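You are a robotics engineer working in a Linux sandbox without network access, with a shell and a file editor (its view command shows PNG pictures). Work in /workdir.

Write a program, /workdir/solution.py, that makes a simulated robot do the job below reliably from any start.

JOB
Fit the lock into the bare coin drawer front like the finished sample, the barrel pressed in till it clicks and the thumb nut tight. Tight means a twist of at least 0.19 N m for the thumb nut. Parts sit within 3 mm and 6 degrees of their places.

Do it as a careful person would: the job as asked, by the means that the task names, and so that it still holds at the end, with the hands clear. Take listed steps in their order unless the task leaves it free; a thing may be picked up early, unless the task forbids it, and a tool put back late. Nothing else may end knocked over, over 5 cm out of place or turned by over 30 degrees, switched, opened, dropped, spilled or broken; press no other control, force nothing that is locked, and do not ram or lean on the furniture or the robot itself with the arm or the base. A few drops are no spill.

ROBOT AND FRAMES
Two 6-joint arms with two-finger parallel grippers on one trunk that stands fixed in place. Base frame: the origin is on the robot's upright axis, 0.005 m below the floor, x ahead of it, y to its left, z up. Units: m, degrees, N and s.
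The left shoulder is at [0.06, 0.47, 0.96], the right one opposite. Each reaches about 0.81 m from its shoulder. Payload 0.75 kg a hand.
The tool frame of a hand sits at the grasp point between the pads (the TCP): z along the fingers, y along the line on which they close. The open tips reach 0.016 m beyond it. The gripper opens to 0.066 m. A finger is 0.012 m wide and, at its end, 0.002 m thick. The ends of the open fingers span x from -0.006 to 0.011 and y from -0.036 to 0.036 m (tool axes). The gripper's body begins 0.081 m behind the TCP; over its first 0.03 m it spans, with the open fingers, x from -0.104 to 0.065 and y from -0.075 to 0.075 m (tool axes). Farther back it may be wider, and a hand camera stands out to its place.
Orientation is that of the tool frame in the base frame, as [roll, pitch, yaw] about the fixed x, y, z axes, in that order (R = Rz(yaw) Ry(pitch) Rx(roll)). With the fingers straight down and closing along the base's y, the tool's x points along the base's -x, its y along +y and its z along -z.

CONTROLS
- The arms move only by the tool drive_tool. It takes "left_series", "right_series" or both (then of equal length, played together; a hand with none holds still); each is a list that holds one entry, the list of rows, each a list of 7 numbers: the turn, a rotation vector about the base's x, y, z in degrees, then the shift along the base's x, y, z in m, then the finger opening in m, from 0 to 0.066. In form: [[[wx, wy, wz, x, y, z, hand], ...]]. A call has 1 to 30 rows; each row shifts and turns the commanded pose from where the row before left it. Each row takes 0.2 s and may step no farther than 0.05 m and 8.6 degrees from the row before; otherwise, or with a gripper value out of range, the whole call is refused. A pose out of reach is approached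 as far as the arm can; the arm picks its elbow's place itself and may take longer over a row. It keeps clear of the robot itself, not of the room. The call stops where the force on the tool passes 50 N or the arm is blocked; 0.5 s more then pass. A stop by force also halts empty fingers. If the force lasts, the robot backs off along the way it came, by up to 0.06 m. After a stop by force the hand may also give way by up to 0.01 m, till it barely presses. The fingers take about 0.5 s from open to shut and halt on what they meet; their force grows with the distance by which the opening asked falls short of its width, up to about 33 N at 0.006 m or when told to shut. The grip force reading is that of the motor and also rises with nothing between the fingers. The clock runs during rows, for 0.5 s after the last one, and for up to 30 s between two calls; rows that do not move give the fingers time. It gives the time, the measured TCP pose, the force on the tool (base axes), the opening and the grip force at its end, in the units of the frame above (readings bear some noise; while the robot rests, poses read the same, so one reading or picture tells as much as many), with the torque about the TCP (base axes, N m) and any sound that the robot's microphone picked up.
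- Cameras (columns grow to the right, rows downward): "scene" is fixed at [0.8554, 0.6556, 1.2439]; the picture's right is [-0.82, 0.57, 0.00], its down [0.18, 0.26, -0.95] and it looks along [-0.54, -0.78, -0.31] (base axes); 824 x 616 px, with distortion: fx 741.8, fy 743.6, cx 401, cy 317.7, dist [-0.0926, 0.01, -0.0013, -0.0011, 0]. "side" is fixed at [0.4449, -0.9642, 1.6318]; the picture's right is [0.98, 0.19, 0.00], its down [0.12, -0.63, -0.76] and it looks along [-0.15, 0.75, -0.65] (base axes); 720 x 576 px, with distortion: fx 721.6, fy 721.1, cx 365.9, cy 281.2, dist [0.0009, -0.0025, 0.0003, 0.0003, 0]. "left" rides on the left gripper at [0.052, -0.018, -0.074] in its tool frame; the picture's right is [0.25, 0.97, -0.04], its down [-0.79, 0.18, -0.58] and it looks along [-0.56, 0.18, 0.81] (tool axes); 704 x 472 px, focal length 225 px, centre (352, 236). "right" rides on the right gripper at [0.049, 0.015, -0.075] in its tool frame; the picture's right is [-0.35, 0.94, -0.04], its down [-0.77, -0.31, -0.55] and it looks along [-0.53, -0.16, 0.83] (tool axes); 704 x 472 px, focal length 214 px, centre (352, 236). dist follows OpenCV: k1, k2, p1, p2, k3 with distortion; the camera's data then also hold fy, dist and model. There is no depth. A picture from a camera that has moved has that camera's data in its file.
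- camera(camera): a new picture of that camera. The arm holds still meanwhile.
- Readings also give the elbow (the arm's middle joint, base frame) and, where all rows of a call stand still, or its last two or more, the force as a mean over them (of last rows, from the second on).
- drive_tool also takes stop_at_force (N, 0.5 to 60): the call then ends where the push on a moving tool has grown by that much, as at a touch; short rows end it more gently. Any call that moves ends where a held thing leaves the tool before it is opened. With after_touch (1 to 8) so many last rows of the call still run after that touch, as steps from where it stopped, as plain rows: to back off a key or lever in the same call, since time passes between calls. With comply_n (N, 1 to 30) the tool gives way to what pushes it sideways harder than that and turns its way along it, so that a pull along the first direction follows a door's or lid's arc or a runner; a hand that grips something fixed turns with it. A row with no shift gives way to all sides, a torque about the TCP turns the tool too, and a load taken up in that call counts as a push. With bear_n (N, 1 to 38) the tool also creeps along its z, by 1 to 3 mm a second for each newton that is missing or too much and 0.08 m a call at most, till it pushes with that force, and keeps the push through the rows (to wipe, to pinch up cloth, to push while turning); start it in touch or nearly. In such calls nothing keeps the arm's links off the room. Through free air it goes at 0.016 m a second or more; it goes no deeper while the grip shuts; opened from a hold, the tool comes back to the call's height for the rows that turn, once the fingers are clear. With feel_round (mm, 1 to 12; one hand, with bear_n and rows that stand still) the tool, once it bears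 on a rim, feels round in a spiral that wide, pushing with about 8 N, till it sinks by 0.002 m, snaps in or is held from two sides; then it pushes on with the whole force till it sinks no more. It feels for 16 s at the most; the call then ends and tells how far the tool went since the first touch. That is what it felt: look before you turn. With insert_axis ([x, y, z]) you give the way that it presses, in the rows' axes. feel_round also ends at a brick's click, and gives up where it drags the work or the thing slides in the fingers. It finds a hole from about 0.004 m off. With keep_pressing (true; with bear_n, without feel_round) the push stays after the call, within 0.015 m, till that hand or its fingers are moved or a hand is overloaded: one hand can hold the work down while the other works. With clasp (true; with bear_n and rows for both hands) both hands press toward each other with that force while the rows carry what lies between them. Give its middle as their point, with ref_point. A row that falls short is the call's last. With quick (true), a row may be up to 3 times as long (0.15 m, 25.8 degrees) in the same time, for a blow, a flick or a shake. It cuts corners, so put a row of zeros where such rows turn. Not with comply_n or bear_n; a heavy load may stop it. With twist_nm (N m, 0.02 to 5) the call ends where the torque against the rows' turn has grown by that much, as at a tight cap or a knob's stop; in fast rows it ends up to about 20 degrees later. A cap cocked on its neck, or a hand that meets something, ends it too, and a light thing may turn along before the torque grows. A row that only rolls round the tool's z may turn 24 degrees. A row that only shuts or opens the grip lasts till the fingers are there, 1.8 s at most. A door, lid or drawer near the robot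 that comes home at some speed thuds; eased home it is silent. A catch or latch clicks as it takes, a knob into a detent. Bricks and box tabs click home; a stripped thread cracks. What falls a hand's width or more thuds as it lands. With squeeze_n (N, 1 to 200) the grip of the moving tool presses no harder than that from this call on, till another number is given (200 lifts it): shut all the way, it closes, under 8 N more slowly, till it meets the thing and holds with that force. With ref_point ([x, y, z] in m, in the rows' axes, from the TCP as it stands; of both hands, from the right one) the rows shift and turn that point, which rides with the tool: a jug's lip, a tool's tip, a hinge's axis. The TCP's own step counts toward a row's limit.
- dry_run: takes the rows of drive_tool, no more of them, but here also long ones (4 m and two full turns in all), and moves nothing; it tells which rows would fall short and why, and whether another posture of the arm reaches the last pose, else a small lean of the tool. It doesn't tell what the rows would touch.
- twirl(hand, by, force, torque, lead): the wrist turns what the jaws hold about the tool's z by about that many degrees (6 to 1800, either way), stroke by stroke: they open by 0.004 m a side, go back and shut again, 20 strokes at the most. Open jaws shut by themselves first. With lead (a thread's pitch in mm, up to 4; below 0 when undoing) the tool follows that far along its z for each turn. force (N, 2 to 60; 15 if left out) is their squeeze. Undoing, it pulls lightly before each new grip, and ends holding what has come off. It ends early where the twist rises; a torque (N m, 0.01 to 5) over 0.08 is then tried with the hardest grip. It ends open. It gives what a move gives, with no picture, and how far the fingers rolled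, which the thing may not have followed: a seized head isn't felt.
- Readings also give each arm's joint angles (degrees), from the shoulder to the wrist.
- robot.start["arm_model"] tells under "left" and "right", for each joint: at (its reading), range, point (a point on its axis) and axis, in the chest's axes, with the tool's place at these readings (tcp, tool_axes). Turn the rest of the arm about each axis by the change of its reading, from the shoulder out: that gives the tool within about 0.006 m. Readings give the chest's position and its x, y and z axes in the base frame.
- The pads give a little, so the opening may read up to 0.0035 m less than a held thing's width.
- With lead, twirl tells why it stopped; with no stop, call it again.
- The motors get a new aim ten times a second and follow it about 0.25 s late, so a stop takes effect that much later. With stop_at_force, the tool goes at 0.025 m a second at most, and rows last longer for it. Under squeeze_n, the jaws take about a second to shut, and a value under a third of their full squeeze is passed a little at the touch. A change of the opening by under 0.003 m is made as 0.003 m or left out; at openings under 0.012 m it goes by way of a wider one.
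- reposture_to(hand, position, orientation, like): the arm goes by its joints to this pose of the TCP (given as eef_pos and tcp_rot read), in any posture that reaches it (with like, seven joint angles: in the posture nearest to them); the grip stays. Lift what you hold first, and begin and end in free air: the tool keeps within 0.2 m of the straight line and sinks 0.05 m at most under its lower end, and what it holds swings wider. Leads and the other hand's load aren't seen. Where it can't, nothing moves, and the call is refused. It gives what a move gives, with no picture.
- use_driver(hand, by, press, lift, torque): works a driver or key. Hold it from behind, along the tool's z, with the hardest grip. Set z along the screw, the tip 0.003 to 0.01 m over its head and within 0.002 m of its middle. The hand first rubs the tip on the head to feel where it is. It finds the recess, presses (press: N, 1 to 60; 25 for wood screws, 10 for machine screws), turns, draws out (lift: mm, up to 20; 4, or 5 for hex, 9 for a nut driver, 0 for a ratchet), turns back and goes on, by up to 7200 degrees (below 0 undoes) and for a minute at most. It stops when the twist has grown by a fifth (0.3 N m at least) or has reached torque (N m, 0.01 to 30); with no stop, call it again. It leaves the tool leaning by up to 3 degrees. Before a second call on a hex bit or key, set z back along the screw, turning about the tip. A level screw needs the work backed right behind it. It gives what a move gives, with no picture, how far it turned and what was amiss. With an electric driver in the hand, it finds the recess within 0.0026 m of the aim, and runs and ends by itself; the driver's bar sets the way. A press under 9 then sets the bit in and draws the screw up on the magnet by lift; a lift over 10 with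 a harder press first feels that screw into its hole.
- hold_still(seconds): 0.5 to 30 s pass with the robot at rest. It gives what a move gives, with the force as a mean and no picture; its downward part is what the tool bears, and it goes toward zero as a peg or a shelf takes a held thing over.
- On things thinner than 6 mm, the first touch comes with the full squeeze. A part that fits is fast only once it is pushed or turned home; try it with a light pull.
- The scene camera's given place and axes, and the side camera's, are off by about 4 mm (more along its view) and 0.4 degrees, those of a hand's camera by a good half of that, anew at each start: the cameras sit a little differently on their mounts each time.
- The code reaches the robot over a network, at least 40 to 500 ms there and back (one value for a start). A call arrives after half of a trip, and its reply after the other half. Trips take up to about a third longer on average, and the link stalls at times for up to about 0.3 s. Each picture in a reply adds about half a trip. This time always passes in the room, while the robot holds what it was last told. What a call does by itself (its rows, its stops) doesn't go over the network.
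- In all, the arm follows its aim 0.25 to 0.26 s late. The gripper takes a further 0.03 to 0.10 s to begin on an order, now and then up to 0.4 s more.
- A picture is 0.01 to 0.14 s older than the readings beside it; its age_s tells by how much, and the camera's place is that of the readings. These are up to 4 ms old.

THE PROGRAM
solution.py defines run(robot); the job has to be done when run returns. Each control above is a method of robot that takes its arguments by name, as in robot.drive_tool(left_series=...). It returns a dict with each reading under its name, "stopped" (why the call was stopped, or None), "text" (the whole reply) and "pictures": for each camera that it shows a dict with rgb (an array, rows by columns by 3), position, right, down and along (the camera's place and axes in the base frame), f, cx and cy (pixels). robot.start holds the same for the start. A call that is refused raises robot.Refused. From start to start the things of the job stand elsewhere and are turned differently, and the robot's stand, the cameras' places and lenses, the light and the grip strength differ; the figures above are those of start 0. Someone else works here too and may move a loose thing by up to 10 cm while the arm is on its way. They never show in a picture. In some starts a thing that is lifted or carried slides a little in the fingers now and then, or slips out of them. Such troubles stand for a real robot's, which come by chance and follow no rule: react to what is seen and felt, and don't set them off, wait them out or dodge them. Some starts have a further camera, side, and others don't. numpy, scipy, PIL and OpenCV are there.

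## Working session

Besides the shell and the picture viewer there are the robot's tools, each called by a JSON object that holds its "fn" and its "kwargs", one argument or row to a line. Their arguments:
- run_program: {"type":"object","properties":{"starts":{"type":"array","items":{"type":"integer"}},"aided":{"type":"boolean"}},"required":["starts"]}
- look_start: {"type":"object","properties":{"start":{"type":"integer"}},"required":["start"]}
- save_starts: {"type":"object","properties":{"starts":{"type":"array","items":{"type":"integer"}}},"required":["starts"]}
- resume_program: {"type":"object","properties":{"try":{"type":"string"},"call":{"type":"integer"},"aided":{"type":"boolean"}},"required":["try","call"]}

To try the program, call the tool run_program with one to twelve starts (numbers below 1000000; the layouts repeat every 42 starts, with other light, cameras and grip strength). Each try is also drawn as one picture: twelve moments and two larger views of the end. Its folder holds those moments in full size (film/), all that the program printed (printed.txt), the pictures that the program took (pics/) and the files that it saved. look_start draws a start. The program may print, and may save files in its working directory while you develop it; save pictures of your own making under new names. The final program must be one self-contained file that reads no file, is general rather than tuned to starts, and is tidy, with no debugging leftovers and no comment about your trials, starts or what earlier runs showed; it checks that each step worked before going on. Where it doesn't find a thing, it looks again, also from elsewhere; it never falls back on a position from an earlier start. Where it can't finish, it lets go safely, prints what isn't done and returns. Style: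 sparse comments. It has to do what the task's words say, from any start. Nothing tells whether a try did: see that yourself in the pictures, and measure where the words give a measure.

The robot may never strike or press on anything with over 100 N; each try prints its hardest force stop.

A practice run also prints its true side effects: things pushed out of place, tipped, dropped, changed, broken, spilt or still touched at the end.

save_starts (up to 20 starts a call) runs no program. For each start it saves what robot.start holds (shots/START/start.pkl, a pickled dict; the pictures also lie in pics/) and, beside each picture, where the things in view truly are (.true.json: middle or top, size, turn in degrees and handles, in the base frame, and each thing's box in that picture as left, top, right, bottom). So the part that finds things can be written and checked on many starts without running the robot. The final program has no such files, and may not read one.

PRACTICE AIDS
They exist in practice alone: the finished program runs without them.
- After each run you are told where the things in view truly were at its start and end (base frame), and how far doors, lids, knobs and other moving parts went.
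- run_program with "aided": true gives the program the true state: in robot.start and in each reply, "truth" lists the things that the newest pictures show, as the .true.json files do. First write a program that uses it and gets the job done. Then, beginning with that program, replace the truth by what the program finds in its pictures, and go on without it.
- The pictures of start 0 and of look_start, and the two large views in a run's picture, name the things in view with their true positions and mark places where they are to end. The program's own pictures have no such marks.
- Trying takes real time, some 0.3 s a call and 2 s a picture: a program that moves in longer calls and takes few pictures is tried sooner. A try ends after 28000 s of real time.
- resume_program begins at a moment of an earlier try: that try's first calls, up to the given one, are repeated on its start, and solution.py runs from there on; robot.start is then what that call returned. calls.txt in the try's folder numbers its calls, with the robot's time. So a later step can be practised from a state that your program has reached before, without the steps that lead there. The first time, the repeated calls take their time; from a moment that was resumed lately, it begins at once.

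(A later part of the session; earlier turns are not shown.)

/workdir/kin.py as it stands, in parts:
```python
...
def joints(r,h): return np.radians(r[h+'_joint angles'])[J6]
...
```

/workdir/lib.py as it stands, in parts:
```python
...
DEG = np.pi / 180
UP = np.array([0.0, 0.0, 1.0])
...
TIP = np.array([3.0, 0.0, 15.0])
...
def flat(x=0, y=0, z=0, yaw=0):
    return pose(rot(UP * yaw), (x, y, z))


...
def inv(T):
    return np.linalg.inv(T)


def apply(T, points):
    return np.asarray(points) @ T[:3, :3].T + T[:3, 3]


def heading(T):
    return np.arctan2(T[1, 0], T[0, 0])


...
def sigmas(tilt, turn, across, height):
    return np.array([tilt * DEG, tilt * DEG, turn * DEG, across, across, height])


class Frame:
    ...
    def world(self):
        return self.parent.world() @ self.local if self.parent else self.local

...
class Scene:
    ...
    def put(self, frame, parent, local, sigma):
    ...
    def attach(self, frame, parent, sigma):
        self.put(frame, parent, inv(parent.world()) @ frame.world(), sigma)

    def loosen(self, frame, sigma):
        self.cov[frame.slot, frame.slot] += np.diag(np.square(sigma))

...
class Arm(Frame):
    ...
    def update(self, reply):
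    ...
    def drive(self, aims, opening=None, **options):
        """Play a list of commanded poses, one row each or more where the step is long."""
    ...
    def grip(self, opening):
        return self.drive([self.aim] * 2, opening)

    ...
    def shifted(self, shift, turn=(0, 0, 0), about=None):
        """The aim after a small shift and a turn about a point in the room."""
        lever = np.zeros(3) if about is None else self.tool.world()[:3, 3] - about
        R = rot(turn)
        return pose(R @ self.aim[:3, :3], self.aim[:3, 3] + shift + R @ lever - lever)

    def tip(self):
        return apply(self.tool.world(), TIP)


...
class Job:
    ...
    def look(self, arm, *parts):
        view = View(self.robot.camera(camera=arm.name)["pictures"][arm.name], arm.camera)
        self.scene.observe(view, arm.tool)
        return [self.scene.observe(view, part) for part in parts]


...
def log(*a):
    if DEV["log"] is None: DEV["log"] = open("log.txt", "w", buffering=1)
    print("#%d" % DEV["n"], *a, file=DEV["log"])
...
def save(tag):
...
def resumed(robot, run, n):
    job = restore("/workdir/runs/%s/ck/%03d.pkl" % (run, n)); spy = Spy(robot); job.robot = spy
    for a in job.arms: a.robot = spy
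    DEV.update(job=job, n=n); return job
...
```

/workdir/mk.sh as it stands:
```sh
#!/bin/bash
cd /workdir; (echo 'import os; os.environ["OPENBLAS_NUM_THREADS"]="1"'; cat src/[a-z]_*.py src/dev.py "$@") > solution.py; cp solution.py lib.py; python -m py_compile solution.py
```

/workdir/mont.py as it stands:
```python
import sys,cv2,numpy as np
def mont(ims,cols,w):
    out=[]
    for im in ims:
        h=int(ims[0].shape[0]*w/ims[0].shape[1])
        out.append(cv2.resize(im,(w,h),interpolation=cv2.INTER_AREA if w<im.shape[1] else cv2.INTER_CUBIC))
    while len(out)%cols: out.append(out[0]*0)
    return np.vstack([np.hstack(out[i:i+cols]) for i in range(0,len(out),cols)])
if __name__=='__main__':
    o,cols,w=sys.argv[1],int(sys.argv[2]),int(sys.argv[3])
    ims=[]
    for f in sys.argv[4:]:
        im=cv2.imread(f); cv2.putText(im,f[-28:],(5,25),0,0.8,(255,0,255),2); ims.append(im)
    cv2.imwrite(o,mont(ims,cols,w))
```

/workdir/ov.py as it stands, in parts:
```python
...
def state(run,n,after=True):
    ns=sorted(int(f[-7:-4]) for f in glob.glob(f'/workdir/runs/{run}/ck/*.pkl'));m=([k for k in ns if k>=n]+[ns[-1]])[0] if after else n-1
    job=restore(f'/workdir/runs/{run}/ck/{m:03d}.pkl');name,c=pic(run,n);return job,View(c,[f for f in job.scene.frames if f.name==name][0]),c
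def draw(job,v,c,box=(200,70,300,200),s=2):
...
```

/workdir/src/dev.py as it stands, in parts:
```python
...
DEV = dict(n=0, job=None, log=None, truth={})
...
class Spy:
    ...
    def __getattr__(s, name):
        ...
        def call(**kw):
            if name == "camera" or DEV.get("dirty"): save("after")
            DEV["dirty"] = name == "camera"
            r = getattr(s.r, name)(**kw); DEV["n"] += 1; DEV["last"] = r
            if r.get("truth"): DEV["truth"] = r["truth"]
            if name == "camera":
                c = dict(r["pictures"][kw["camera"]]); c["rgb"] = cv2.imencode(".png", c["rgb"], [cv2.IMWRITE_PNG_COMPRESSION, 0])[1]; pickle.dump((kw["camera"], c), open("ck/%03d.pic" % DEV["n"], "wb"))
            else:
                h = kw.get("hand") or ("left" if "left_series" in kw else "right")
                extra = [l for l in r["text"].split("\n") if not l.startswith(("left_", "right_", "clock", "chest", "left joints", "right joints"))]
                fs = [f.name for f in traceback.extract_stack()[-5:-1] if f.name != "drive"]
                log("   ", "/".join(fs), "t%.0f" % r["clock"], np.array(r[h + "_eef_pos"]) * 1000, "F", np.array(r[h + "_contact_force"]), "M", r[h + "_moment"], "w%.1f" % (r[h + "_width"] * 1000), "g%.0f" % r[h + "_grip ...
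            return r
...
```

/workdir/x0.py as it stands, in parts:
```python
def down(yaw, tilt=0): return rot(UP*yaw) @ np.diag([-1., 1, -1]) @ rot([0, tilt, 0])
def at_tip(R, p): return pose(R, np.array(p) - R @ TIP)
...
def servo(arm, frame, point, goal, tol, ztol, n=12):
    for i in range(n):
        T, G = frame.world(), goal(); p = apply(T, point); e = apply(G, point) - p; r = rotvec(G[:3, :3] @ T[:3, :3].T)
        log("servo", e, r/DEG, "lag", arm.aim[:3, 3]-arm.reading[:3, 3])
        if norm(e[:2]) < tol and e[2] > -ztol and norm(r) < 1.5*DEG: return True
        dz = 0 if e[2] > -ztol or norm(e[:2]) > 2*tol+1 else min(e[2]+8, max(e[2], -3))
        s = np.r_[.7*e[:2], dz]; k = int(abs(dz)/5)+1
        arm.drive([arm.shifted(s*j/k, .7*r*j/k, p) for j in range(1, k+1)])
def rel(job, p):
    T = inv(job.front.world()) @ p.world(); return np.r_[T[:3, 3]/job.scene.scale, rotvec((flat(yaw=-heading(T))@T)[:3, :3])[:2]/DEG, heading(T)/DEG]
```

```bash
cd /workdir && for s in 14 56; do grep -E "=====|rel|inhand|!!| --$" runs/011_start$s/log.txt | cut -c1-230 | sed 's/  */ /g' | grep -v "rel \[.* [3-8][0-9]\.[0-9] .* .* .*\]$" ; done | head -90
```

```text
#5 ===== barrel
#8 see right barrel 0.48 d [ 0.0 -0.4 -0.5] [1.0 0.1 0.1] k0.935
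#10 see right barrel 0.53 d [ 0.3 -0.1 -0.1] [-0.2 1.3 -1.1] k0.935
#17 see right barrel 0.47 d [ 0.1 -0.2 0.2] [-0.0 1.1 -0.8] k0.936
#21 see right barrel 0.51 d [ 0.8 -0.7 -0.4] [ 0.5 0.8 -0.1] k0.932
#21 inhand [ 1.9 -0.4 22.7] 17.5
#23 see right barrel 0.50 d [ 0.4 0.1 -0.2] [ 0.1 0.2 -0.1] k0.931
#25 see right barrel 0.49 d [-0.1 0.1 -0.1] [ 0.0 0.0 -0.2] k0.930
#32 see right barrel 0.50 d [-0.6 -0.1 -0.2] [-0.0 -0.3 0.0] k0.930
#32 rel [ 0.9 -0.3 14.0 -0.4 -0.5 90.0]
#39 see right barrel 0.49 d [-0.2 -0.2 -0.1] [ 0.1 -0.1 0.1] k0.928
#39 rel [-0.4 1.5 12.2 0.2 -0.5 89.9]
#46 see right barrel 0.48 d [ 0.0 -0.2 -0.2] [ 0.1 -0.0 0.0] k0.927
#46 rel [-0.4 1.1 7.7 0.6 -0.7 89.6]
#53 see right barrel 0.49 d [ 0.0 -0.3 -0.2] [ 0.2 0.0 -0.0] k0.926
#53 rel [-0.4 1.1 6.2 0.4 -0.6 89.8]
#55 _run_code/<module>/run t58 [427.2 -91.3 890.2] F [ 4.4 3.1 24.2] M [-0.21, 0.03, -0.04] w17.5 g32 !! None ['heard: snap']
#59 see right barrel 0.34 d [-0.4 0.9 0.1] [3.7 2.7 1.5] k0.927
#59 rel free [ 0.8 -0.6 5.6 -1.5 1.4 90.0]
#61 see right barrel 0.49 d [-0.2 -0.1 0.0] [0.4 0.2 0.2] k0.927
#61 rel free [ 0.6 -0.2 5.5 -1.6 1.3 90.0]
#61 ===== bar
#79 inhand [ 2.5 0.1 14.7] 10.3
#84 <module>/run/servo t91 [ 444.3 -130.0 901.7] F [ 9.1 8.3 -0.4] M [-0.12, 0.27, -0.04] w10.2 g33 !! None ['right hand out of reach, approached as far as the arm can: row 2 (row 2: joint 6 at its end (1 is at the shoulder)
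#85 <module>/run/servo t92 [ 444.7 -130.0 901.7] F [ 9.4 7.7 -0.4] M [-0.12, 0.27, -0.01] w10.2 g33 !! None ['right hand out of reach, approached as far as the arm can: row 1 (row 1: joint 6 at its end (1 is at the shoulder)
#86 <module>/run/servo t93 [ 444.1 -129.3 901.2] F [10.2 8.0 0.3] M [-0.12, 0.25, 0.01] w10.2 g33 !! None ['right hand out of reach, approached as far as the arm can: row 1 (row 1: joint 6 at its end (1 is at the shoulder);
#87 <module>/run/servo t94 [ 443.4 -129.6 899.8] F [ 9.6 8.9 -0.7] M [-0.14, 0.28, -0.02] w10.2 g33 !! None ['right hand out of reach, approached as far as the arm can: row 1 (row 1: joint 6 at its end (1 is at the shoulder)
#88 <module>/run/servo t94 [ 442.8 -128.6 899.7] F [ 9.2 8.1 -1.8] M [-0.15, 0.23, -0.04] w10.2 g32 !! None ['right hand out of reach, approached as far as the arm can: row 1 (row 1: joint 6 at its end (1 is at the shoulder)
#89 <module>/run/servo t95 [ 442.3 -128.2 899.6] F [ 9.0 7.6 -1.8] M [-0.13, 0.22, -0.05] w10.2 g33 !! None ['right hand out of reach, approached as far as the arm can: row 1 (row 1: joint 6 at its end (1 is at the shoulder)
#91 <module>/run/servo t96 [ 441.5 -127.4 899.7] F [10.6 9.1 -0.9] M [-0.11, 0.26, -0.02] w10.2 g33 !! None ['right hand out of reach, approached as far as the arm can: row 1 (row 1: joint 6 at its end (1 is at the shoulder)
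#92 <module>/run/servo t97 [ 441.4 -127.3 899.7] F [ 7.9 6.7 -1.8] M [-0.07, 0.24, -0.05] w10.2 g33 !! None ['right hand out of reach, approached as far as the arm can: row 1 (row 1: joint 6 at its end (1 is at the shoulder)
#93 <module>/run/servo t98 [ 440.3 -125.5 898.7] F [11.9 10.4 -0.9] M [-0.17, 0.19, -0.01] w10.2 g33 !! None ['right hand out of reach, approached as far as the arm can: row 1 (row 1: joint 6 at its end (1 is at the shoulder)
#94 <module>/run/servo t99 [ 440.2 -125.6 898.2] F [11.5 9.4 -2.3] M [-0.15, 0.07, -0.02] w10.2 g34 !! None ['right hand out of reach, approached as far as the arm can: row 1 (row 1: joint 6 at its end (1 is at the shoulder)
#95 <module>/run/servo t99 [ 440.1 -125.5 898.2] F [ 5.4 4.5 -3.2] M [0.2, -0.13, -0.05] w10.2 g33 !! None ['right hand out of reach, approached as far as the arm can: row 1 (row 1: joint 6 at its end (1 is at the shoulder);
#96 <module>/run/servo t100 [ 439.3 -124.5 898.0] F [ 7.4 7.4 -3.0] M [0.17, -0.07, -0.01] w10.2 g33 !! None ['right hand out of reach, approached as far as the arm can: row 1 (row 1: joint 6 at its end (1 is at the shoulder
#97 rel [ 26.3 21.9 22.4 -1.2 -4.6 -48.1]
#98 <module>/run/servo t101 [ 438.6 -123.7 898.0] F [ 7.2 5.5 -3.6] M [0.14, -0.1, -0.01] w10.2 g33 !! None ['right hand out of reach, approached as far as the arm can: row 1 (row 1: joint 6 at its end (1 is at the shoulder)
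#99 <module>/run/servo t102 [ 438.7 -123.8 898.1] F [ 6.8 5.9 -3.4] M [0.2, -0.07, -0.03] w10.2 g33 !! None ['right hand out of reach, approached as far as the arm can: row 1 (row 1: joint 6 at its end (1 is at the shoulder)
#100 <module>/run/servo t103 [ 438.2 -123.2 898.1] F [ 7.2 6.8 -3.2] M [0.17, -0.06, -0.06] w10.2 g33 !! None ['right hand out of reach, approached as far as the arm can: row 1 (row 1: joint 6 at its end (1 is at the shoulde
#101 <module>/run/servo t104 [ 437.1 -122.3 898.0] F [11.8 11.0 -2.6] M [-0.16, 0.19, -0.04] w10.2 g33 !! None ['right hand out of reach, approached as far as the arm can: row 1 (row 1: joint 6 at its end (1 is at the shoulde
#102 <module>/run/servo t104 [ 436.7 -122.4 897.7] F [11.0 11.1 -1.5] M [-0.15, 0.21, 0.01] w10.2 g33 !! None ['right hand out of reach, approached as far as the arm can: row 1 (row 1: joint 6 at its end (1 is at the shoulder
#103 <module>/run/servo t105 [ 435.3 -121.9 897.5] F [ 6.2 5.2 -3.5] M [0.08, 0.08, -0.05] w10.2 g33 !! None ['right hand out of reach, approached as far as the arm can: row 1 (row 1: joint 6 at its end (1 is at the shoulder
#104 rel [ 23.8 17.8 22.0 -0.5 -4.4 -46.8]
#105 <module>/run/servo t106 [ 434.6 -120.9 897.4] F [ 6.8 5.8 -2.4] M [0.16, -0.08, -0.08] w10.2 g33 !! None ['right hand out of reach, approached as far as the arm can: row 1 (row 1: joint 6 at its end (1 is at the shoulde
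#106 <module>/run/servo t107 [ 433.0 -119.3 897.2] F [10.9 10.4 -1.3] M [-0.15, 0.14, 0.0] w10.2 g33 !! None ['right hand out of reach, approached as far as the arm can: row 1 (row 1: joint 6 at its end (1 is at the shoulder)
#107 <module>/run/servo t108 [ 433.0 -119.2 897.2] F [ 6.0 5.0 -3.5] M [0.18, -0.08, -0.01] w10.2 g34 !! None ['right hand out of reach, approached as far as the arm can: row 1 (row 1: joint 6 at its end (1 is at the shoulde
#108 <module>/run/servo t109 [ 432.1 -118.8 897.3] F [10.7 10.4 -1.3] M [-0.1, 0.23, -0.03] w10.2 g33 !! None ['right hand out of reach, approached as far as the arm can: row 1 (row 1: joint 6 at its end (1 is at the shoulder
#109 <module>/run/servo t110 [ 430.7 -118.0 897.4] F [ 1.7 2.7 -4.6] M [0.25, -0.18, -0.02] w10.2 g33 !! None ['right hand out of reach, approached as far as the arm can: row 1 (row 1: joint 6 at its end (1 is at the shoulde
#110 <module>/run/servo t110 [ 430.9 -118.1 897.4] F [ 8.1 7.6 -2.4] M [-0.01, 0.13, -0.05] w10.2 g34 !! None ['right hand out of reach, approached as far as the arm can: row 1 (row 1: joint 6 at its end (1 is at the shoulde
#111 rel [ 20.4 13.7 22.2 0.7 -3.9 -45.4]
#115 see right bar 0.19 --
#115 rel free [ 20.5 14.6 23.2 1.0 -3.6 -45.2]
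#118 see right bar 0.18 --
#118 rel free [ 20.4 14.6 23.2 1.0 -3.6 -45.2]
#118 ===== bar
#134 inhand [ 0.6 0.2 15.1] 10.3
#145 rel [ -31.2 -26.6 19.5 -1.0 0.2 -179.9]
#152 rel [-32.0 -28.1 15.2 -0.6 0.3 179.8]
#159 rel [-33.4 -27.0 14.8 -0.8 -0.2 179.7]
#166 rel [-33.2 -26.6 14.7 -1.2 -0.3 180.0]
#167 <module>/run/grip t180 [398.1 -61.8 892.9] F [5.5 6.7 2.0] M [-0.16, 0.22, -0.06] w16.3 g0 !! None ["right hand out of reach, approached as far as the arm can: row 1 (row 1: the arm can't take that pose from this posture;
#169 rel free [-32.1 -26.7 13.0 -2.3 -0.7 179.9]
#171 rel free [-32.1 -26.3 11.4 -2.2 -0.3 179.5]
#171 ===== cam
#189 see right cam 0.10 --
#189 inhand [ 3.5 -2.3 19.4] 0.0
#191 see right cam 0.16 --
#193 see right cam 0.18 --
#195 see right cam 0.19 --
#196 see right cam 0.17 --
#198 see right cam 0.18 --
#205 see right cam 0.17 --
#208 see right cam 0.22 --
#208 rel free [ -2.5 -3.0 30.8 -0.2 -0.1 -179.6]
#210 see right cam 0.22 --
#210 rel free [ -2.6 -3.0 30.8 -0.2 -0.1 -179.6]
#210 ===== nut
#221 inhand [ 1.8 -1.2 18.8] 22.9
#5 ===== barrel
#8 see right barrel 0.52 d [-0.0 -0.3 -0.6] [ 0.7 0.2 -0.1] k0.937
#10 see right barrel 0.54 d [ 0.4 -0.4 -0.4] [ 0.2 1.3 -1.1] k0.936
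#15 see right barrel 0.49 d [ 0.2 -0.2 -0.1] [ 0.1 1.0 -0.3] k0.936
#21 see right barrel 0.53 d [ 0.9 -0.6 -0.6] [-0.2 0.4 -0.2] k0.933
#21 inhand [ 2.6 -0.6 24.9] 17.5
#23 see right barrel 0.51 d [0.3 0.1 0.1] [-0.1 0.1 -0.1] k0.932
#25 see right barrel 0.54 d [-0.1 -0.1 -0.0] [ 0.1 0.0 -0.1] k0.932
#32 see right barrel 0.49 d [-0.5 0.1 -0.1] [-0.0 -0.2 -0.1] k0.931
#32 rel [-1.2 1.2 17.7 -0.1 -0.3 89.8]
#34 see right barrel 0.46 d [-0.2 0.1 0.2] [-0.1 -0.1 0.0] k0.931
#34 rel [ 0.4 -0.3 15.9 -0.5 0.0 90.0]
```

```bash
cd /workdir && cat > lg.sh <<'E'
#!/bin/bash
# lg.sh RUN/START from to [grep -v pattern]
awk -v a=$2 -v b=$3 '{n=substr($1,2)+0; if(n>=a&&n<=b)print}' runs/*${1/\//_start}/log.txt | grep -vE "fingers|${4:-zzzz}" | sed 's/  */ /g; s/<module>\///; s/\[ /[/g; s/, / /g' | cut -c1-${W:-190}
E
chmod +x lg.sh; W=300 ./lg.sh 11/14 160 189 "#... servo"; grep -E "=====|rel free|inhand|50" runs/011_start56/log.txt | grep -E "===|rel f|inh|!! [^N]" | cut -c1-300; ./lg.sh 11/56 222 240 "#... servo";  python ov.py 11/14 59 166 182 189 221 244
```

```text
#160 run/servo t174 [397.3 -61.7 893.1] F [-5.8 -5.2 7.6] M [0.41 -0.19 -0.02] w10.3 g33
#161 run/servo t175 [397.3 -61.7 893.1] F [2.4 6.4 11.5] M [0.01 0.19 -0.03] w10.3 g33
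#162 run/servo t176 [397.4 -61.8 892.9] F [5.9 8.5 16.1] M [0.16 0.17 -0.02] w10.3 g33
#163 run/servo t176 [397.4 -61.9 892.9] F [-5.0 -3.3 12.2] M [0.55 -0.1 0.05] w10.3 g33
#164 run/servo t177 [397.4 -61.9 892.8] F [-1.9 -0.6 15.3] M [0.6 0.03 -0.01] w10.3 g33
#165 run/servo t178 [397.5 -61.8 892.7] F [-4.0 -0.3 17.4] M [0.73 0.06 0.0] w10.3 g33
#166 see right bar 0.42 d [-0.8 -0.0 -0.0] [-0.1 -0.1 0.3] k0.925
#166 see right front 0.52 d [-0.1 0.2 0.1] [-0.2 -0.0 -0.3] k0.926
#166 rel [-33.2 -26.6 14.7 -1.2 -0.3 180.0]
#167 run/grip t180 [398.1 -61.8 892.9] F [5.5 6.7 2.0] M [-0.16 0.22 -0.06] w16.3 g0 !! None ["right hand out of reach approached as far as the arm can: row 1 (row 1: the arm can't take that pose from this posture; short by 0.0 m and 4.0 degrees)"]
#168 run/move t182 [396.0 -74.4 900.3] F [-2.1 -3.6 -3.9] M [0.26 -0.17 -0.01] w16.3 g0
#169 see right front 0.48 d [-0.1 -0.2 0.8] [3.7 -1.1 0.2] k0.926
#169 see right bar 0.44 d [-1.0 -0.4 -0.1] [-1.1 0.8 -1.8] k0.926
#169 rel free [-32.1 -26.7 13.0 -2.3 -0.7 179.9]
#170 run/move t184 [394.4 -79.7 922.1] F [1.3 1.7 -5.8] M [0.17 -0.19 0.01] w66.0 g0
#171 see right front 0.40 d [0.1 0.0 -0.0] [0.1 0.5 -0.3] k0.926
#171 see right bar 0.59 d [-0.0 0.4 -0.4] [-0.0 -0.4 -1.7] k0.926
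#171 rel free [-32.1 -26.3 11.4 -2.2 -0.3 179.5]
#171 ===== cam
#172 run/move t189 [388.3 -364.1 971.2] F [8.7 4.1 0.3] M [-0.17 0.21 0.02] w36.0 g0
#173 see right cam 0.57 d [0.0 0.0 -0.3] [0.7 1.1 0.5] k0.926
#174 run/move t191 [390.2 -364.1 920.8] F [0.6 0.5 3.8] M [-0.16 0.23 0.02] w36.0 g0
#175 see right cam 0.61 d [-0.1 -0.1 0.2] [-0.8 -0.0 -0.3] k0.926
#176 run/servo t192 [387.6 -363.5 897.3] F [0.7 0.9 4.5] M [-0.11 0.24 0.04] w36.0 g0
#177 run/servo t193 [387.7 -362.8 894.5] F [-1.2 0.2 5.3] M [-0.14 0.18 0.01] w36.1 g0
#178 run/servo t194 [388.0 -362.7 894.4] F [-4.4 -1.5 13.1] M [-0.21 0.51 0.0] w36.5 g2
#179 run/servo t195 [388.4 -362.7 894.3] F [-10.2 -2.1 16.7] M [-0.1 0.12 -0.06] w36.7 g3
#180 run/servo t196 [388.6 -362.6 894.3] F [-10.0 -3.0 22.8] M [-0.31 0.75 0.03] w36.9 g3
#181 run/servo t196 [389.6 -362.3 894.3] F [-11.5 -3.7 28.6] M [-0.32 0.84 0.0] w37.1 g4
#182 see right cam 0.56 d [-0.2 -0.0 0.1] [-0.1 0.9 -0.5] k0.926
#183 run/servo t197 [390.4 -362.2 894.2] F [-16.1 -4.9 32.2] M [-0.17 0.74 -0.03] w37.2 g4
#184 run/servo t198 [390.7 -362.1 894.2] F [-14.9 -6.0 36.9] M [-0.24 1.07 -0.06] w37.2 g4
#185 run/servo t199 [391.1 -361.7 894.1] F [-17.2 -7.2 40.5] M [-0.16 0.86 -0.06] w37.3 g4
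#186 run/servo t200 [391.3 -361.6 894.1] F [-16.2 -5.7 45.1] M [-0.22 1.07 -0.06] w37.1 g3
#187 run/grip t201 [391.1 -361.3 893.7] F [-17.8 -6.0 42.8] M [-0.01 0.54 0.0] w0.0 g25
#188 run/move t203 [387.9 -364.6 940.5] F [0.3 -0.3 -4.6] M [0.09 -0.25 0.0] w0.0 g25
#189 see right cam 0.10 --
#189 inhand [3.5 -2.3 19.4] 0.0
#5 ===== barrel
#21 inhand [ 2.6 -0.6 24.9] 17.5
#49 rel free [-0.9  0.3  3.7  0.2  0.0 90.0]
#51 rel free [-0.6  0.3  4.0  0.1 -0.0 90.1]
#51 ===== bar
#67 inhand [ 2.1  0.1 16.0] 10.200000000000001
#103 rel free [ 19.9   9.6  20.4   3.7  -0.4 -43.2]
#106 rel free [ 19.9   9.6  20.4   3.7  -0.4 -43.2]
#106 ===== bar
#124 inhand [ 2.6 -0.1 16.4] 10.200000000000001
#147 rel free [-31.5 -26.9  12.3   0.5  -0.2 179.8]
#149 rel free [-32.0 -26.9  11.3   0.5  -0.4 179.8]
#149 ===== cam
#164     <module>/run/servo t185 [ 394.6 -359.2  894.9] F [0.3 0.9 1.5] M [-0.15, 0.2, 0.03] w36.0 g0 !! stopped in row 1 (right hand): the force on the tool passed its limit at 50 N (the readings are from after the stop); the commanded pose is now the measured one ['stops so far: 1, the hardest at 
#167 inhand [ 3.3 -2.2 21.8] 0.0
#196 rel free [  1.0   1.2  36.2  -0.5  -0.4 179.8]
#198 rel free [  1.0   1.2  36.2  -0.5  -0.4 179.8]
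#198 ===== nut
#213 inhand [ 0.0 -0.5 16.1] 22.4
#222 run/servo t240 [415.7 -92.2 917.3] F [-1.3 -1.7 0.8] M [-0.11 0.22 -0.04] w22.4 g33 !! None ['stops so far: 1 the hardest at 50 N']
#223 see right nut 0.49 d [0.3 -0.1 0.0] [0.1 -0.0 0.1] k0.928
#223 see right front 0.42 d [0.0 -0.1 0.1] [0.4 -0.3 0.0] k0.928
#223 rel [0.1 0.3 40.9 0.3 -0.6 0.1]
#224 see right nut 0.48 d [0.2 -0.2 0.0] [0.1 -0.0 0.1] k0.928
#224 see right front 0.44 d [0.0 0.0 0.1] [0.2 0.0 -0.0] k0.928
#224 rel [-0.1 0.2 41.0 0.5 -0.7 0.1]
#225 run/servo t242 [415.1 -90.9 915.4] F [2.1 1.9 2.5] M [-0.28 0.13 0.0] w22.4 g33 !! None ['stops so far: 1 the hardest at 50 N']
#226 run/servo t243 [416.2 -91.3 915.3] F [-1.5 -0.1 2.9] M [-0.24 0.14 0.03] w22.4 g32 !! None ['stops so far: 1 the hardest at 50 N']
#227 run/servo t244 [416.1 -91.5 912.7] F [0.6 1.4 2.6] M [-0.24 0.12 0.0] w22.4 g33 !! None ['stops so far: 1 the hardest at 50 N']
#228 run/servo t244 [416.3 -91.8 911.8] F [3.6 3.5 7.1] M [-0.25 0.17 0.0] w22.4 g32 !! None ['stops so far: 1 the hardest at 50 N']
#229 run/servo t245 [415.5 -92.5 911.8] F [-1.5 -0.2 3.4] M [0.14 -0.1 -0.05] w22.4 g33 !! None ['stops so far: 1 the hardest at 50 N']
#230 see right nut 0.49 d [0.5 -0.2 0.0] [0.0 0.2 0.0] k0.928
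#230 see right front 0.44 d [0.0 0.1 0.1] [-0.1 -0.6 -0.1] k0.928
#230 rel [0.3 0.6 35.3 0.5 -0.2 -0.0]
#231 run/servo t246 [415.5 -92.5 911.8] F [-0.1 -0.7 4.5] M [-0.02 0.04 -0.01] w22.4 g32 !! None ['stops so far: 1 the hardest at 50 N']
#232 run/servo t247 [415.8 -92.4 911.4] F [3.5 3.6 12.3] M [-0.4 0.27 0.03] w22.4 g33 !! None ['stops so far: 1 the hardest at 50 N']
#233 run/servo t248 [416.3 -92.5 911.3] F [2.3 2.0 13.9] M [-0.38 0.25 0.04] w22.4 g33 !! None ['stops so far: 1 the hardest at 50 N']
#234 run/servo t249 [416.6 -91.9 911.2] F [-4.4 -4.6 12.8] M [0.08 0.01 0.02] w22.4 g33 !! None ['stops so far: 1 the hardest at 50 N']
#235 run/servo t250 [416.6 -91.9 911.2] F [3.8 3.3 19.5] M [-0.4 0.43 -0.04] w22.4 g33 !! None ['stops so far: 1 the hardest at 50 N']
#236 run/servo t250 [416.5 -91.7 911.2] F [-5.1 -8.1 16.9] M [0.12 0.08 -0.06] w22.4 g33 !! None ['stops so far: 1 the hardest at 50 N']
#237 see right nut 0.48 d [0.2 -0.1 0.0] [0.1 0.1 0.1] k0.928
#237 see right front 0.41 d [0.1 0.1 0.1] [-1.1 0.6 -0.1] k0.928
#237 rel [0.5 1.1 34.9 0.6 0.3 -0.1]
```

View /workdir/tmp/a.png

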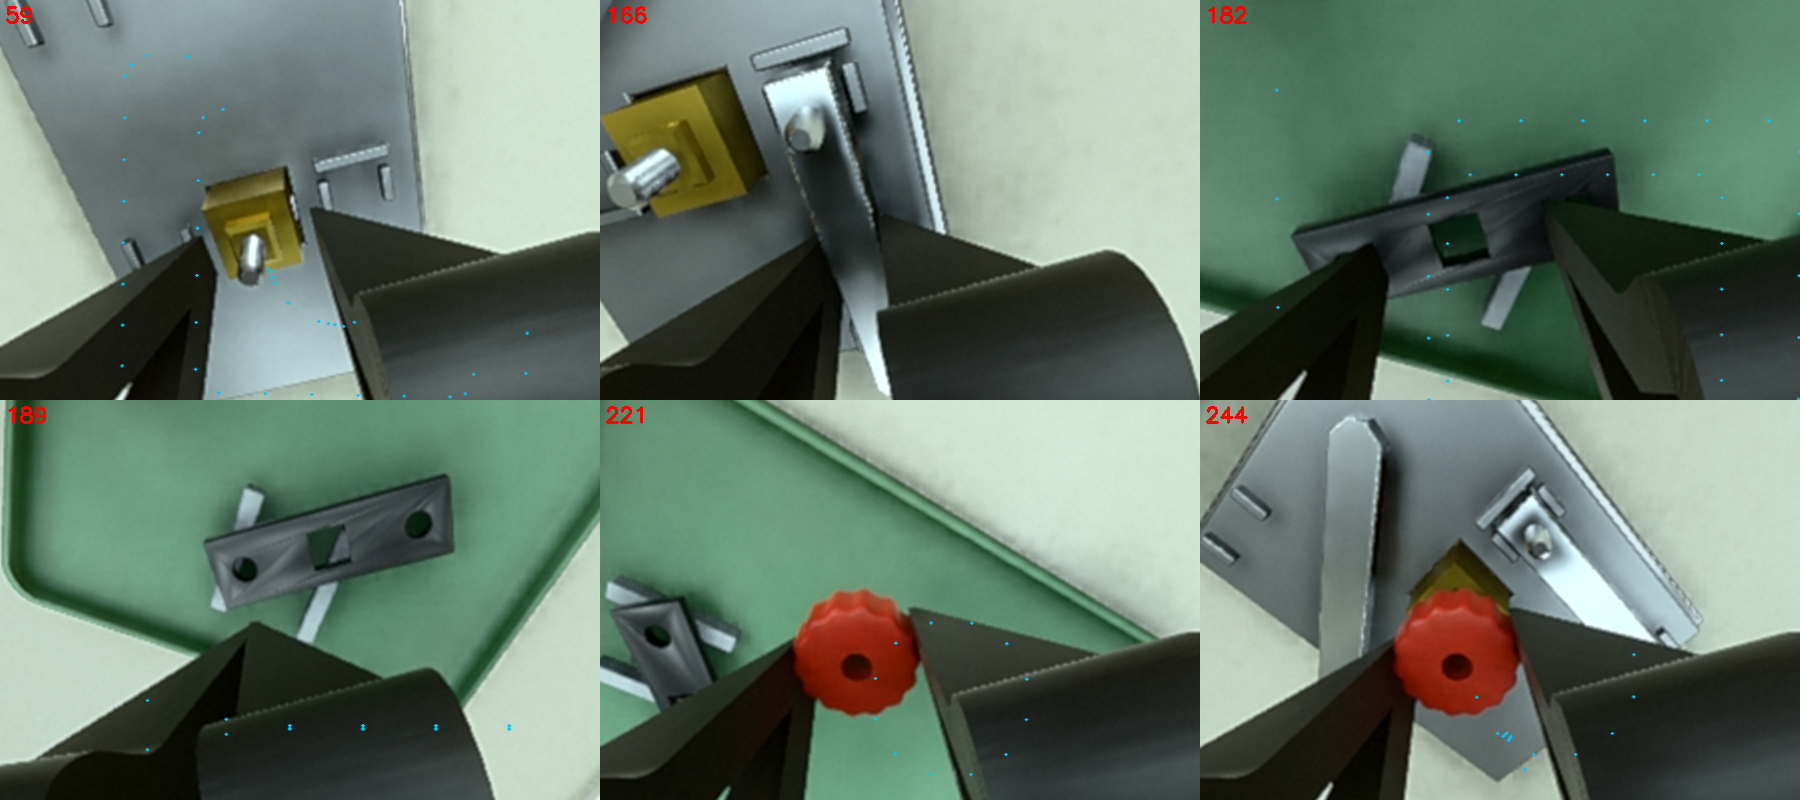

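```bash
cd /workdir && sed -i 's/if f.name==name\]\[0\]/if f.name==name][-1]/' ov.py && ./lg.sh 11/56 143 149 "see"; ./lg.sh 11/14 55 60 see;  ./lg.sh 11/14 126 134; cat > x3.py <<'E'

def run(robot):
    job = resumed(robot, "011_start56", 230); sc = job.scene; arm = job.arms[1]; f = job.front; b = job.nut; R = job.robot
    print(robot.dry_run(right_series=[[[0,0,0,0,0,.01,0]]])); print(robot.dry_run(right_series=[[[0,0,0,.3,0,0,0]]])["text"])
    for i in range(5):
        r = R.twirl(hand="right", by=360, lead=1.5, torque=.25, force=20); arm.update(r); arm.aim = arm.reading
        if i == 0: sc.put(b, f, flat(z=33*sc.scale), sigmas(.1, .1, .5, 2))
        sc.loosen(b, sigmas(0, 0, 0, 2)); sc.loosen(f, sigmas(0, 5, 3, 0)); job.look(arm, f, b); log("rel", rel(job, b), "front", heading(f.world())/DEG, f.world()[:3, 3], "tip", apply(inv(f.world()), arm.tip())/sc.scale, arm.joints/DEG)
    save("")
E
./mk.sh x0.py x3.py
```

```text
#143 rel [-31.7 -26.9 13.6 -0.0 -0.3 179.7]
#143 servo [-0.3 -0.1 -1.5] [-0.3 0.0 0.3] lag [-0.7 -0.2 -7.6]
#144 rel [-31.8 -26.9 13.6 0.1 -0.3 179.7]
#145 run/grip t163 [398.4 -56.6 891.6] F [-5.6 -8.7 -1.9] M [0.21 -0.17 0.0] w16.2 g0
#146 run/move t165 [397.9 -58.2 922.7] F [1.1 1.5 -5.4] M [0.23 -0.16 0.02] w16.2 g0
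#147 rel free [-31.5 -26.9 12.3 0.5 -0.2 179.8]
#148 run/move t167 [399.7 -57.8 989.5] F [-10.2 -13.2 -5.4] M [0.27 -0.08 0.03] w66.0 g0
#149 rel free [-32.0 -26.9 11.3 0.5 -0.4 179.8]
#149 ===== cam
#55 _run_code/run t58 [427.2 -91.3 890.2] F [4.4 3.1 24.2] M [-0.21 0.03 -0.04] w17.5 g32 !! None ['heard: snap']
#56 _run_code/run t59 [422.4 -94.8 890.5] F [-6.3 -8.8 1.6] M [0.42 -0.4 -0.07] w17.5 g33
#57 run/grip t61 [422.6 -94.0 890.8] F [6.0 6.5 1.5] M [-0.12 0.17 -0.03] w23.5 g0
#58 run/move t62 [420.9 -95.5 909.8] F [0.9 1.7 -4.8] M [0.16 -0.24 0.03] w23.5 g0
#59 rel free [0.8 -0.6 5.6 -1.5 1.4 90.0]
#60 run/move t64 [421.1 -95.6 950.3] F [0.7 0.8 -4.1] M [0.17 -0.2 0.01] w66.0 g0
#126 run/servo t146 [364.6 -224.4 882.9] F [0.7 0.2 4.1] M [-0.2 0.14 0.05] w26.0 g0
#126 servo [-0.3 0.7 0.3] [-0.2 -0.1 -0.0] lag [-0.5 0.2 -19.4]
#127 see right bar 0.43 d [-0.0 -0.0 0.1] [0.5 0.1 0.2] k0.925
#127 servo [-0.5 1.2 0.5] [-0.1 -0.1 0.0] lag [-0.5 0.2 -19.4]
#128 run/servo t147 [364.0 -224.5 882.3] F [0.4 -0.2 2.9] M [-0.22 0.15 0.07] w26.0 g0
#128 servo [0.2 1.3 1.1] [-0.2 -0.2 0.0] lag [-0.3 1.2 -18.8]
#129 run/servo t147 [364.0 -224.5 881.9] F [-4.5 -4.5 1.5] M [0.21 -0.09 -0.03] w25.9 g0
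#129 servo [0.2 1.4 1.5] [0.3 -0.1 0.2] lag [-0.2 2.1 -18.4]
#130 run/servo t148 [364.0 -224.5 881.9] F [-5.1 -5.4 3.1] M [0.09 -0.15 0.08] w25.9 g0
#130 servo [0.2 1.4 1.5] [0.3 -0.1 0.2] lag [-0.1 3.1 -18.4]
#131 run/servo t149 [364.1 -224.4 881.9] F [0.1 -0.6 5.0] M [-0.28 0.19 0.05] w26.1 g0
#132 run/grip t150 [364.0 -223.5 882.1] F [1.4 0.7 5.0] M [-0.35 0.11 0.02] w10.3 g32
#133 run/move t152 [362.3 -225.5 961.0] F [0.8 1.3 -5.5] M [0.22 -0.11 -0.03] w10.3 g33
#134 see right bar 0.44 d [1.0 -4.3 0.5] [2.1 0.4 0.0] k0.924
#134 inhand [0.6 0.2 15.1] 10.3
```

{"fn": "resume_program", "kwargs": {
  "try": "011_start56",
  "call": 230,
  "aided": true
}}

```text
start 56: the program ran to its end; ended at 536 s after 12 calls; force stops 1, the hardest at 50 N; side effects: the hand isn't clear of cl barrel; picture: runs/012_start56/film.png
truly, at the start (base frame, m): bare coin drawer front middle [0.426, -0.097, 0.868], turned -94.0 degrees; locking bar middle [0.361, -0.23, 0.874], turned 99.0 degrees; locking bar middle [0.409, -0.221, 0.874], turned 89.0 degrees; lock cam middle [0.384, -0.362, 0.875], turned -60.0 degrees; lock barrel middle [0.417, -0.303, 0.883], turned -20.0 degrees; thumb nut middle [0.338, -0.312, 0.871], turned -113.0 degrees; green parts tray middle [0.391, -0.292, 0.867], turned -95.0 degrees; lock sample middle [0.426, 0.202, 0.887], turned -117.0 degrees; room key card middle [0.583, 0.034, 0.861], turned -72.0 degrees; room key card middle [0.578, 0.127, 0.861], turned -133.0 degrees; laundry token middle [0.599, -0.112, 0.866], turned 173.0 degrees; dollar coin middle [0.588, -0.147, 0.866], turned 116.0 degrees; laundry token middle [0.576, -0.188, 0.866], turned 101.0 degrees; laundry token middle [0.579, -0.246, 0.866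], turned 95.0 degrees; quarter coin middle [0.631, -0.116, 0.866], turned 93.0 degrees; laundry token middle [0.588, -0.216, 0.866], turned -119.0 degrees
truly, at the end (base frame, m): bare coin drawer front middle [0.425, -0.092, 0.868], turned -100.0 degrees; locking bar middle [0.406, -0.058, 0.882], turned 80.0 degrees; locking bar middle [0.44, -0.12, 0.882], turned -170.0 degrees; lock cam middle [0.405, -0.358, 0.875], turned -62.0 degrees; lock barrel middle [0.426, -0.093, 0.884], turned -10.0 degrees; thumb nut middle [0.426, -0.095, 0.898], turned 163.0 degrees; dollar coin middle [0.588, -0.147, 0.866], turned 116.0 degrees; laundry token middle [0.599, -0.112, 0.866], turned 173.0 degrees; laundry token middle [0.576, -0.188, 0.866], turned 101.0 degrees; green parts tray middle [0.411, -0.289, 0.867], turned -97.0 degrees; room key card middle [0.583, 0.034, 0.861], turned -72.0 degrees; laundry token middle [0.588, -0.216, 0.866], turned -119.0 degrees; quarter coin middle [0.609, -0.181, 0.866], turned 131.0 degrees; quarter coin middle [0.622, -0.149, 0.866], turned 8.0 degrees; quarter coin middle [0.631, -0.116, 0.866], turned 93.0 degrees; coin tray middle [0.621, -0.182, 0.868], turned 85.0 degrees
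[{'name': 'bare coin drawer front', 'centre': [0.417, -0.094, 0.868], 'size': [0.118, 0.088, 0.016], 'yaw': -93.0, 'tilt': 0, 'foot_top_z': [0.86, 0.876]}, {'name': 'locking bar', 'centre': [0.393, -0.064, 0.882], 'size': [0.073, 0.011, 0.02], 'yaw': 87.0, 'tilt': 0, 'foot_top_z': [0.872, 0.891]}, {'name': 'locking bar', 'centre': [0.428, -0.12, 0.882], 'size': [0.073, 0.011, 0.02], 'yaw': -157.0, 'tilt': 0, 'foot_top_z': [0.872, 0.891]}, {'name': 'lock cam', 'centre': [0.405, -0.358, 0.875], 'size': [0.021, 0.069, 0.006], 'yaw': -62.0, 'tilt': 0, 'foot_top_z': [0.872, 0.878]}, {'name': 'lock barrel', 'centre': [0.416, -0.094, 0.883], 'size': [0.019, 0.019, 0.037], 'yaw': -2.0, 'tilt': 2, 'foot_top_z': [0.864, 0.902]}, {'name': 'thumb nut', 'centre': [0.416, -0.095, 0.9], 'size': [0.025, 0.025, 0.013], 'yaw': -101.0, 'tilt': 2, 'foot_top_z': [0.893, 0.907]}, {'name': 'dollar coin', 'centre': [0.588, -0.147, 0.866], 'size': [0.026, 0.026, 0.002], 'yaw': 116.0, 'tilt': 0, 'foot_top_z': [0.865, 0.867]}, {'name': 'laundry token', 'centre': [0.599, -0.112, 0.866], 'size': [0.025, 0.025, 0.002], 'yaw': 173.0, 'tilt': 0, 'foot_top_z': [0.865, 0.867]}, {'name': 'laundry token', 'centre': [0.576, -0.188, 0.866], 'size': [0.025, 0.025, 0.002], 'yaw': 101.0, 'tilt': 0, 'foot_top_z': [0.865, 0.867]}, {'name': 'green parts tray', 'centre': [0.411, -0.289, 0.867], 'size': [0.225, 0.157, 0.014], 'yaw': -97.0, 'tilt': 0, 'foot_top_z': [0.861, 0.874]}, {'name': 'laundry token', 'centre': [0.588, -0.216, 0.866], 'size': [0.025, 0.025, 0.002], 'yaw': -119.0, 'tilt': 0, 'foot_top_z': [0.865, 0.867]}, {'name': 'quarter coin', 'centre': [0.609, -0.181, 0.866], 'size': [0.024, 0.024, 0.002], 'yaw': 131.0, 'tilt': 0, 'foot_top_z': [0.865, 0.866]}, {'name': 'room key card', 'centre': [0.583, 0.034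, 0.861], 'size': [0.086, 0.054, 0.001], 'yaw': -72.0, 'tilt': 0, 'foot_top_z': [0.86, 0.861]}, {'name': 'quarter coin', 'centre': [0.622, -0.149, 0.866], 'size': [0.024, 0.024, 0.002], 'yaw': 8.0, 'tilt': 0, 'foot_top_z': [0.865, 0.866]}, {'name': 'quarter coin', 'centre': [0.631, -0.116, 0.866], 'size': [0.024, 0.024, 0.002], 'yaw': 93.0, 'tilt': 0, 'foot_top_z': [0.865, 0.866]}, {'name': 'laundry token', 'centre': [0.579, -0.246, 0.866], 'size': [0.025, 0.025, 0.002], 'yaw': 95.0, 'tilt': 0, 'foot_top_z': [0.865, 0.867]}], 'pictures': {}}
right hand would fall short: row 1 (row 1: the arm is stretched; short by 0.181 m and 0.0 degrees; no clear posture reaches the last pose from here)
```

```bash
cd /workdir; head -c 300 runs/012_start56/printed.txt; echo; W=600 ./lg.sh 12/56 0 999; python ov.py -z 12/56 232 240
```

```text
{'stopped': None, 'text': 'every row is in reach', 'every row is in reach': '', 'truth': [{'name': 'bare coin drawer front', 'centre': [0.417, -0.094, 0.868], 'size': [0.118, 0.088, 0.016], 'yaw': -93.0, 'tilt': 0, 'foot_top_z': [0.86, 0.876]}, {'name': 'locking bar', 'centre': [0.393, -0.064, 0.882
#232 see right front 0.40 d [0.3 0.0 -0.4] [0.1 0.6 2.2] k0.928
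#232 see right nut 0.29 --
#232 rel [-0.0 0.0 33.0 -0.0 0.0 -0.0] front -93.33885991562109 [417.2 -96.6 852.5] tip [0.3 -1.0 38.8] [46.7 31.3 72.3 -0.3 71.3 164.2]
#234 see right front 0.38 d [-0.0 0.2 -1.4] [-0.0 -0.1 -0.4] k0.928
#234 see right nut 0.21 --
#234 rel [0.0 0.0 33.0 -0.0 0.0 -0.0] front -94.685316109086 [417.1 -96.8 852.5] tip [0.1 -0.8 39.6] [46.7 31.3 72.2 -0.4 71.4 162.0]
#236 see right front 0.41 d [-0.1 0.2 -0.3] [-1.8 -9.6 -0.0] k0.928
#236 see right nut 0.28 --
#236 rel [0.0 0.0 33.0 0.0 0.0 0.0] front -95.03353274434025 [408.1 -94.8 852.5] tip [5.5 12.3 31.9] [45.6 30.8 74.6 1.1 68.5 150.5]
#238 see right front 0.55 d [-0.1 0.2 -2.5] [-0.3 9.3 -0.0] k0.928
#238 see right nut 0.25 --
#238 rel [-0.0 0.0 33.0 0.0 0.0 -0.0] front -97.52217256242429 [417.2 -95.5 852.5] tip [2.8 -1.6 35.9] [46.3 31.0 73.5 0.8 70.0 148.9]
#240 see right front 0.39 d [-0.0 0.1 -2.5] [-0.9 7.8 -0.8] k0.928
#240 see right nut 0.28 --
#240 rel [0.0 -0.0 33.0 -0.0 -0.0 0.0] front -99.84450462615901 [423.5 -94.9 852.5] tip [2.9 -11.3 47.8] [47.0 31.5 70.6 0.3 72.5 -30.1]
```

View /workdir/tmp/a.png

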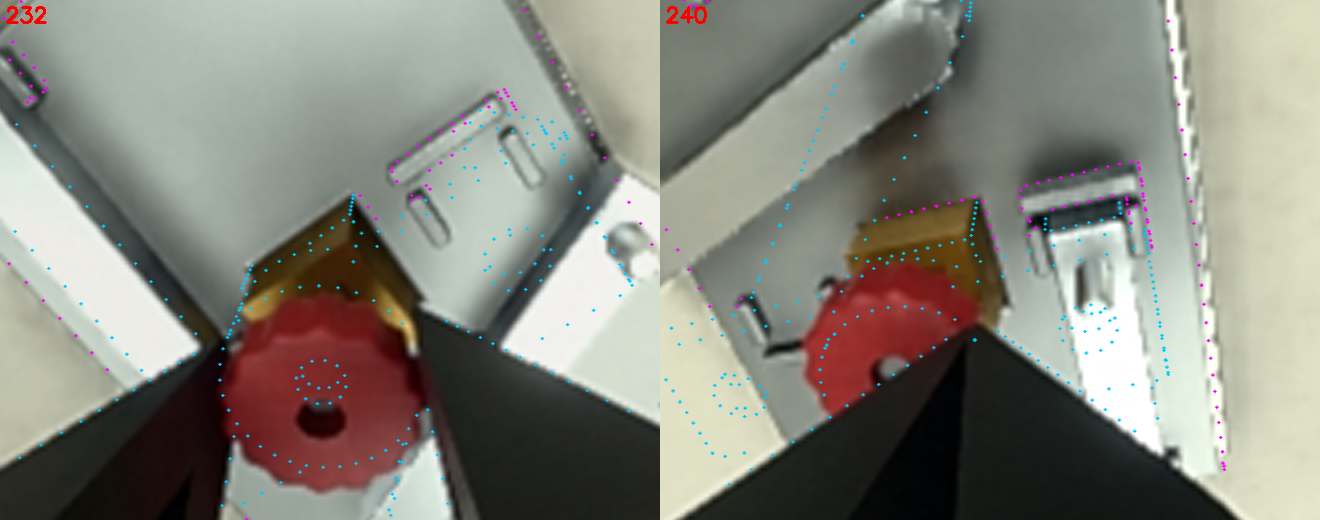

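```bash
cd /workdir && sed -i 's/"fingers|/"(left|right) fingers [0-9]|/' lg.sh && W=700 ./lg.sh 12/56 0 999 "see|rel"; cat runs/012_start56/calls.txt | tail -14 | tr '\n' ';'
```

```text
#231 _run_module_as_main/_run_code/run t291 [414.2 -95.2 915.9] F [-2.0 -0.5 0.2] M [-0.09 0.13 0.03] w24.1 g19 !! the arm has no room for the strokes ['stops so far: 1 the hardest at 50 N' 'fingers rolled: 236.0' 'strokes: 6' 'stopped: the arm has no room for the strokes']
#233 _run_module_as_main/_run_code/run t351 [414.5 -95.1 916.2] F [-4.8 -4.8 -1.6] M [0.21 -0.24 0.04] w57.8 g0 !! None ['stops so far: 1 the hardest at 50 N' 'fingers rolled: 253.0' 'strokes: 5']
#235 _run_module_as_main/_run_code/run t412 [417.4 -99.1 908.7] F [5.8 4.5 -0.4] M [0.1 -0.11 0.04] w65.7 g0 !! None ['stops so far: 1 the hardest at 50 N' 'fingers rolled: 268.0' 'strokes: 3']
#237 _run_module_as_main/_run_code/run t475 [414.0 -96.0 912.5] F [-5.8 -5.8 -1.1] M [0.13 -0.16 0.03] w56.1 g0 !! None ['stops so far: 1 the hardest at 50 N' 'fingers rolled: 212.0' 'strokes: 7']
#239 _run_module_as_main/_run_code/run t536 [413.9 -89.2 923.4] F [-2.9 -2.7 -0.3] M [0.03 -0.08 0.02] w0.0 g0 !! the grip shut on nothing ['stops so far: 1 the hardest at 50 N' 'fingers rolled: 180.0' 'strokes: 2' 'stopped: the grip shut on nothing']
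229 245.1 s drive_tool;230 245.2 s camera;231 245.4 s dry_run;232 245.4 s dry_run;233 291.2 s twirl;234 291.3 s camera;235 351.3 s twirl;236 351.4 s camera;237 412.4 s twirl;238 412.5 s camera;239 475.1 s twirl;240 475.1 s camera;241 535.5 s twirl;242 535.6 s camera;
```

```bash
cd /workdir && sed -i 's/"left joints", "right joints"))/"left joints", "right joints", "stops so far"))/' src/dev.py && cat > x3.py <<'E'

def run(robot):
    job = resumed(robot, "011_start56", 230); sc = job.scene; arm = job.arms[1]; f = job.front; b = job.nut; R = job.robot; job.cam.parent = None
    def turn(a, dz=0, step=8):
        n = int(abs(a)/(step*DEG))+1; p = b.world()[:3, 3]
        arm.drive([arm.shifted(UP*dz*j/n, arm.reading[:3, 2]*a*j/n, p) for j in range(1, n+1)])
    def show():
        sc.loosen(f, sigmas(0, 5, 3, 0)); sc.loosen(b, sigmas(.3, 0, .3, 1)); job.look(arm, f, b); log("rel", rel(job, b), "front %.1f" % (heading(f.world())/DEG), f.world()[:2, 3], "tip", apply(inv(f.world()), arm.tip())/sc.scale, "roll %.0f" % (arm.joints[5]/DEG), "lag", arm.aim[:3, 3]-arm.reading[:3, 3], [(t["centre"][2], t["yaw"], t["tilt"]) for t in DEV["truth"] if t["name"] == "thumb nut"])
    show()
    for i in range(5):
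        while arm.joints[5] > -90*DEG:
            turn(70*DEG, -.3); show()
        arm.grip(34); sc.attach(b, f, sigmas(.3, 0, .5, 1))
        turn(arm.joints[5]-150*DEG); show()
        yaw = heading(arm.tool.world())+np.pi
        servo(arm, arm.tool, TIP, lambda: at_tip(down(yaw), apply(b.world(), (0, 0, 4))), 1, 2, 4)
        arm.grip(0); sc.attach(b, arm.tool, sigmas(.5, 0, 1, .5)); show()
    save("")
E
./mk.sh x0.py x3.py
```

```text
(no output)
```

{"fn": "resume_program", "kwargs": {
  "try": "011_start56",
  "call": 230,
  "aided": true
}}

```text
start 56: the program did not end by itself; ended at 11878 s after 22439 calls; force stops 5, the hardest at 50 N; side effects: cl barrel is still touched; cl nut is still touched; cl tray is still touched; cl tray was pushed out of place; picture: runs/013_start56/film.png
truly, at the start (base frame, m): bare coin drawer front middle [0.426, -0.097, 0.868], turned -94.0 degrees; locking bar middle [0.361, -0.23, 0.874], turned 99.0 degrees; locking bar middle [0.409, -0.221, 0.874], turned 89.0 degrees; lock cam middle [0.384, -0.362, 0.875], turned -60.0 degrees; lock barrel middle [0.417, -0.303, 0.883], turned -20.0 degrees; thumb nut middle [0.338, -0.312, 0.871], turned -113.0 degrees; green parts tray middle [0.391, -0.292, 0.867], turned -95.0 degrees; lock sample middle [0.426, 0.202, 0.887], turned -117.0 degrees; room key card middle [0.583, 0.034, 0.861], turned -72.0 degrees; room key card middle [0.578, 0.127, 0.861], turned -133.0 degrees; laundry token middle [0.599, -0.112, 0.866], turned 173.0 degrees; dollar coin middle [0.588, -0.147, 0.866], turned 116.0 degrees; laundry token middle [0.576, -0.188, 0.866], turned 101.0 degrees; laundry token middle [0.579, -0.246, 0.866], turned 95.0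 degrees; quarter coin middle [0.631, -0.116, 0.866], turned 93.0 degrees; laundry token middle [0.588, -0.216, 0.866], turned -119.0 degrees
truly, at the end (base frame, m): bare coin drawer front middle [0.447, -0.171, 0.868], turned -101.0 degrees; locking bar middle [0.428, -0.137, 0.882], turned 79.0 degrees; locking bar middle [0.441, -0.207, 0.882], turned -176.0 degrees; lock cam middle [0.308, -0.374, 0.867], turned 0.0 degrees; lock barrel middle [0.231, -0.255, 1.006], turned 55.0 degrees; thumb nut middle [0.237, -0.267, 0.997], turned 62.0 degrees; green parts tray middle [0.328, -0.353, 0.867], turned -89.0 degrees; lock sample middle [0.426, 0.202, 0.887], turned -117.0 degrees; room key card middle [0.583, 0.034, 0.861], turned -72.0 degrees; room key card middle [0.578, 0.127, 0.861], turned -133.0 degrees; laundry token middle [0.579, -0.246, 0.866], turned 95.0 degrees; laundry token middle [0.576, -0.188, 0.866], turned 101.0 degrees; laundry token middle [0.599, -0.112, 0.866], turned 173.0 degrees; dollar coin middle [0.588, -0.147, 0.866], turned 116.0 degrees; laundry token middle [0.588, -0.216, 0.866], turned -119.0 degrees; quarter coin middle [0.631, -0.116, 0.866], turned 93.0 degrees
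```

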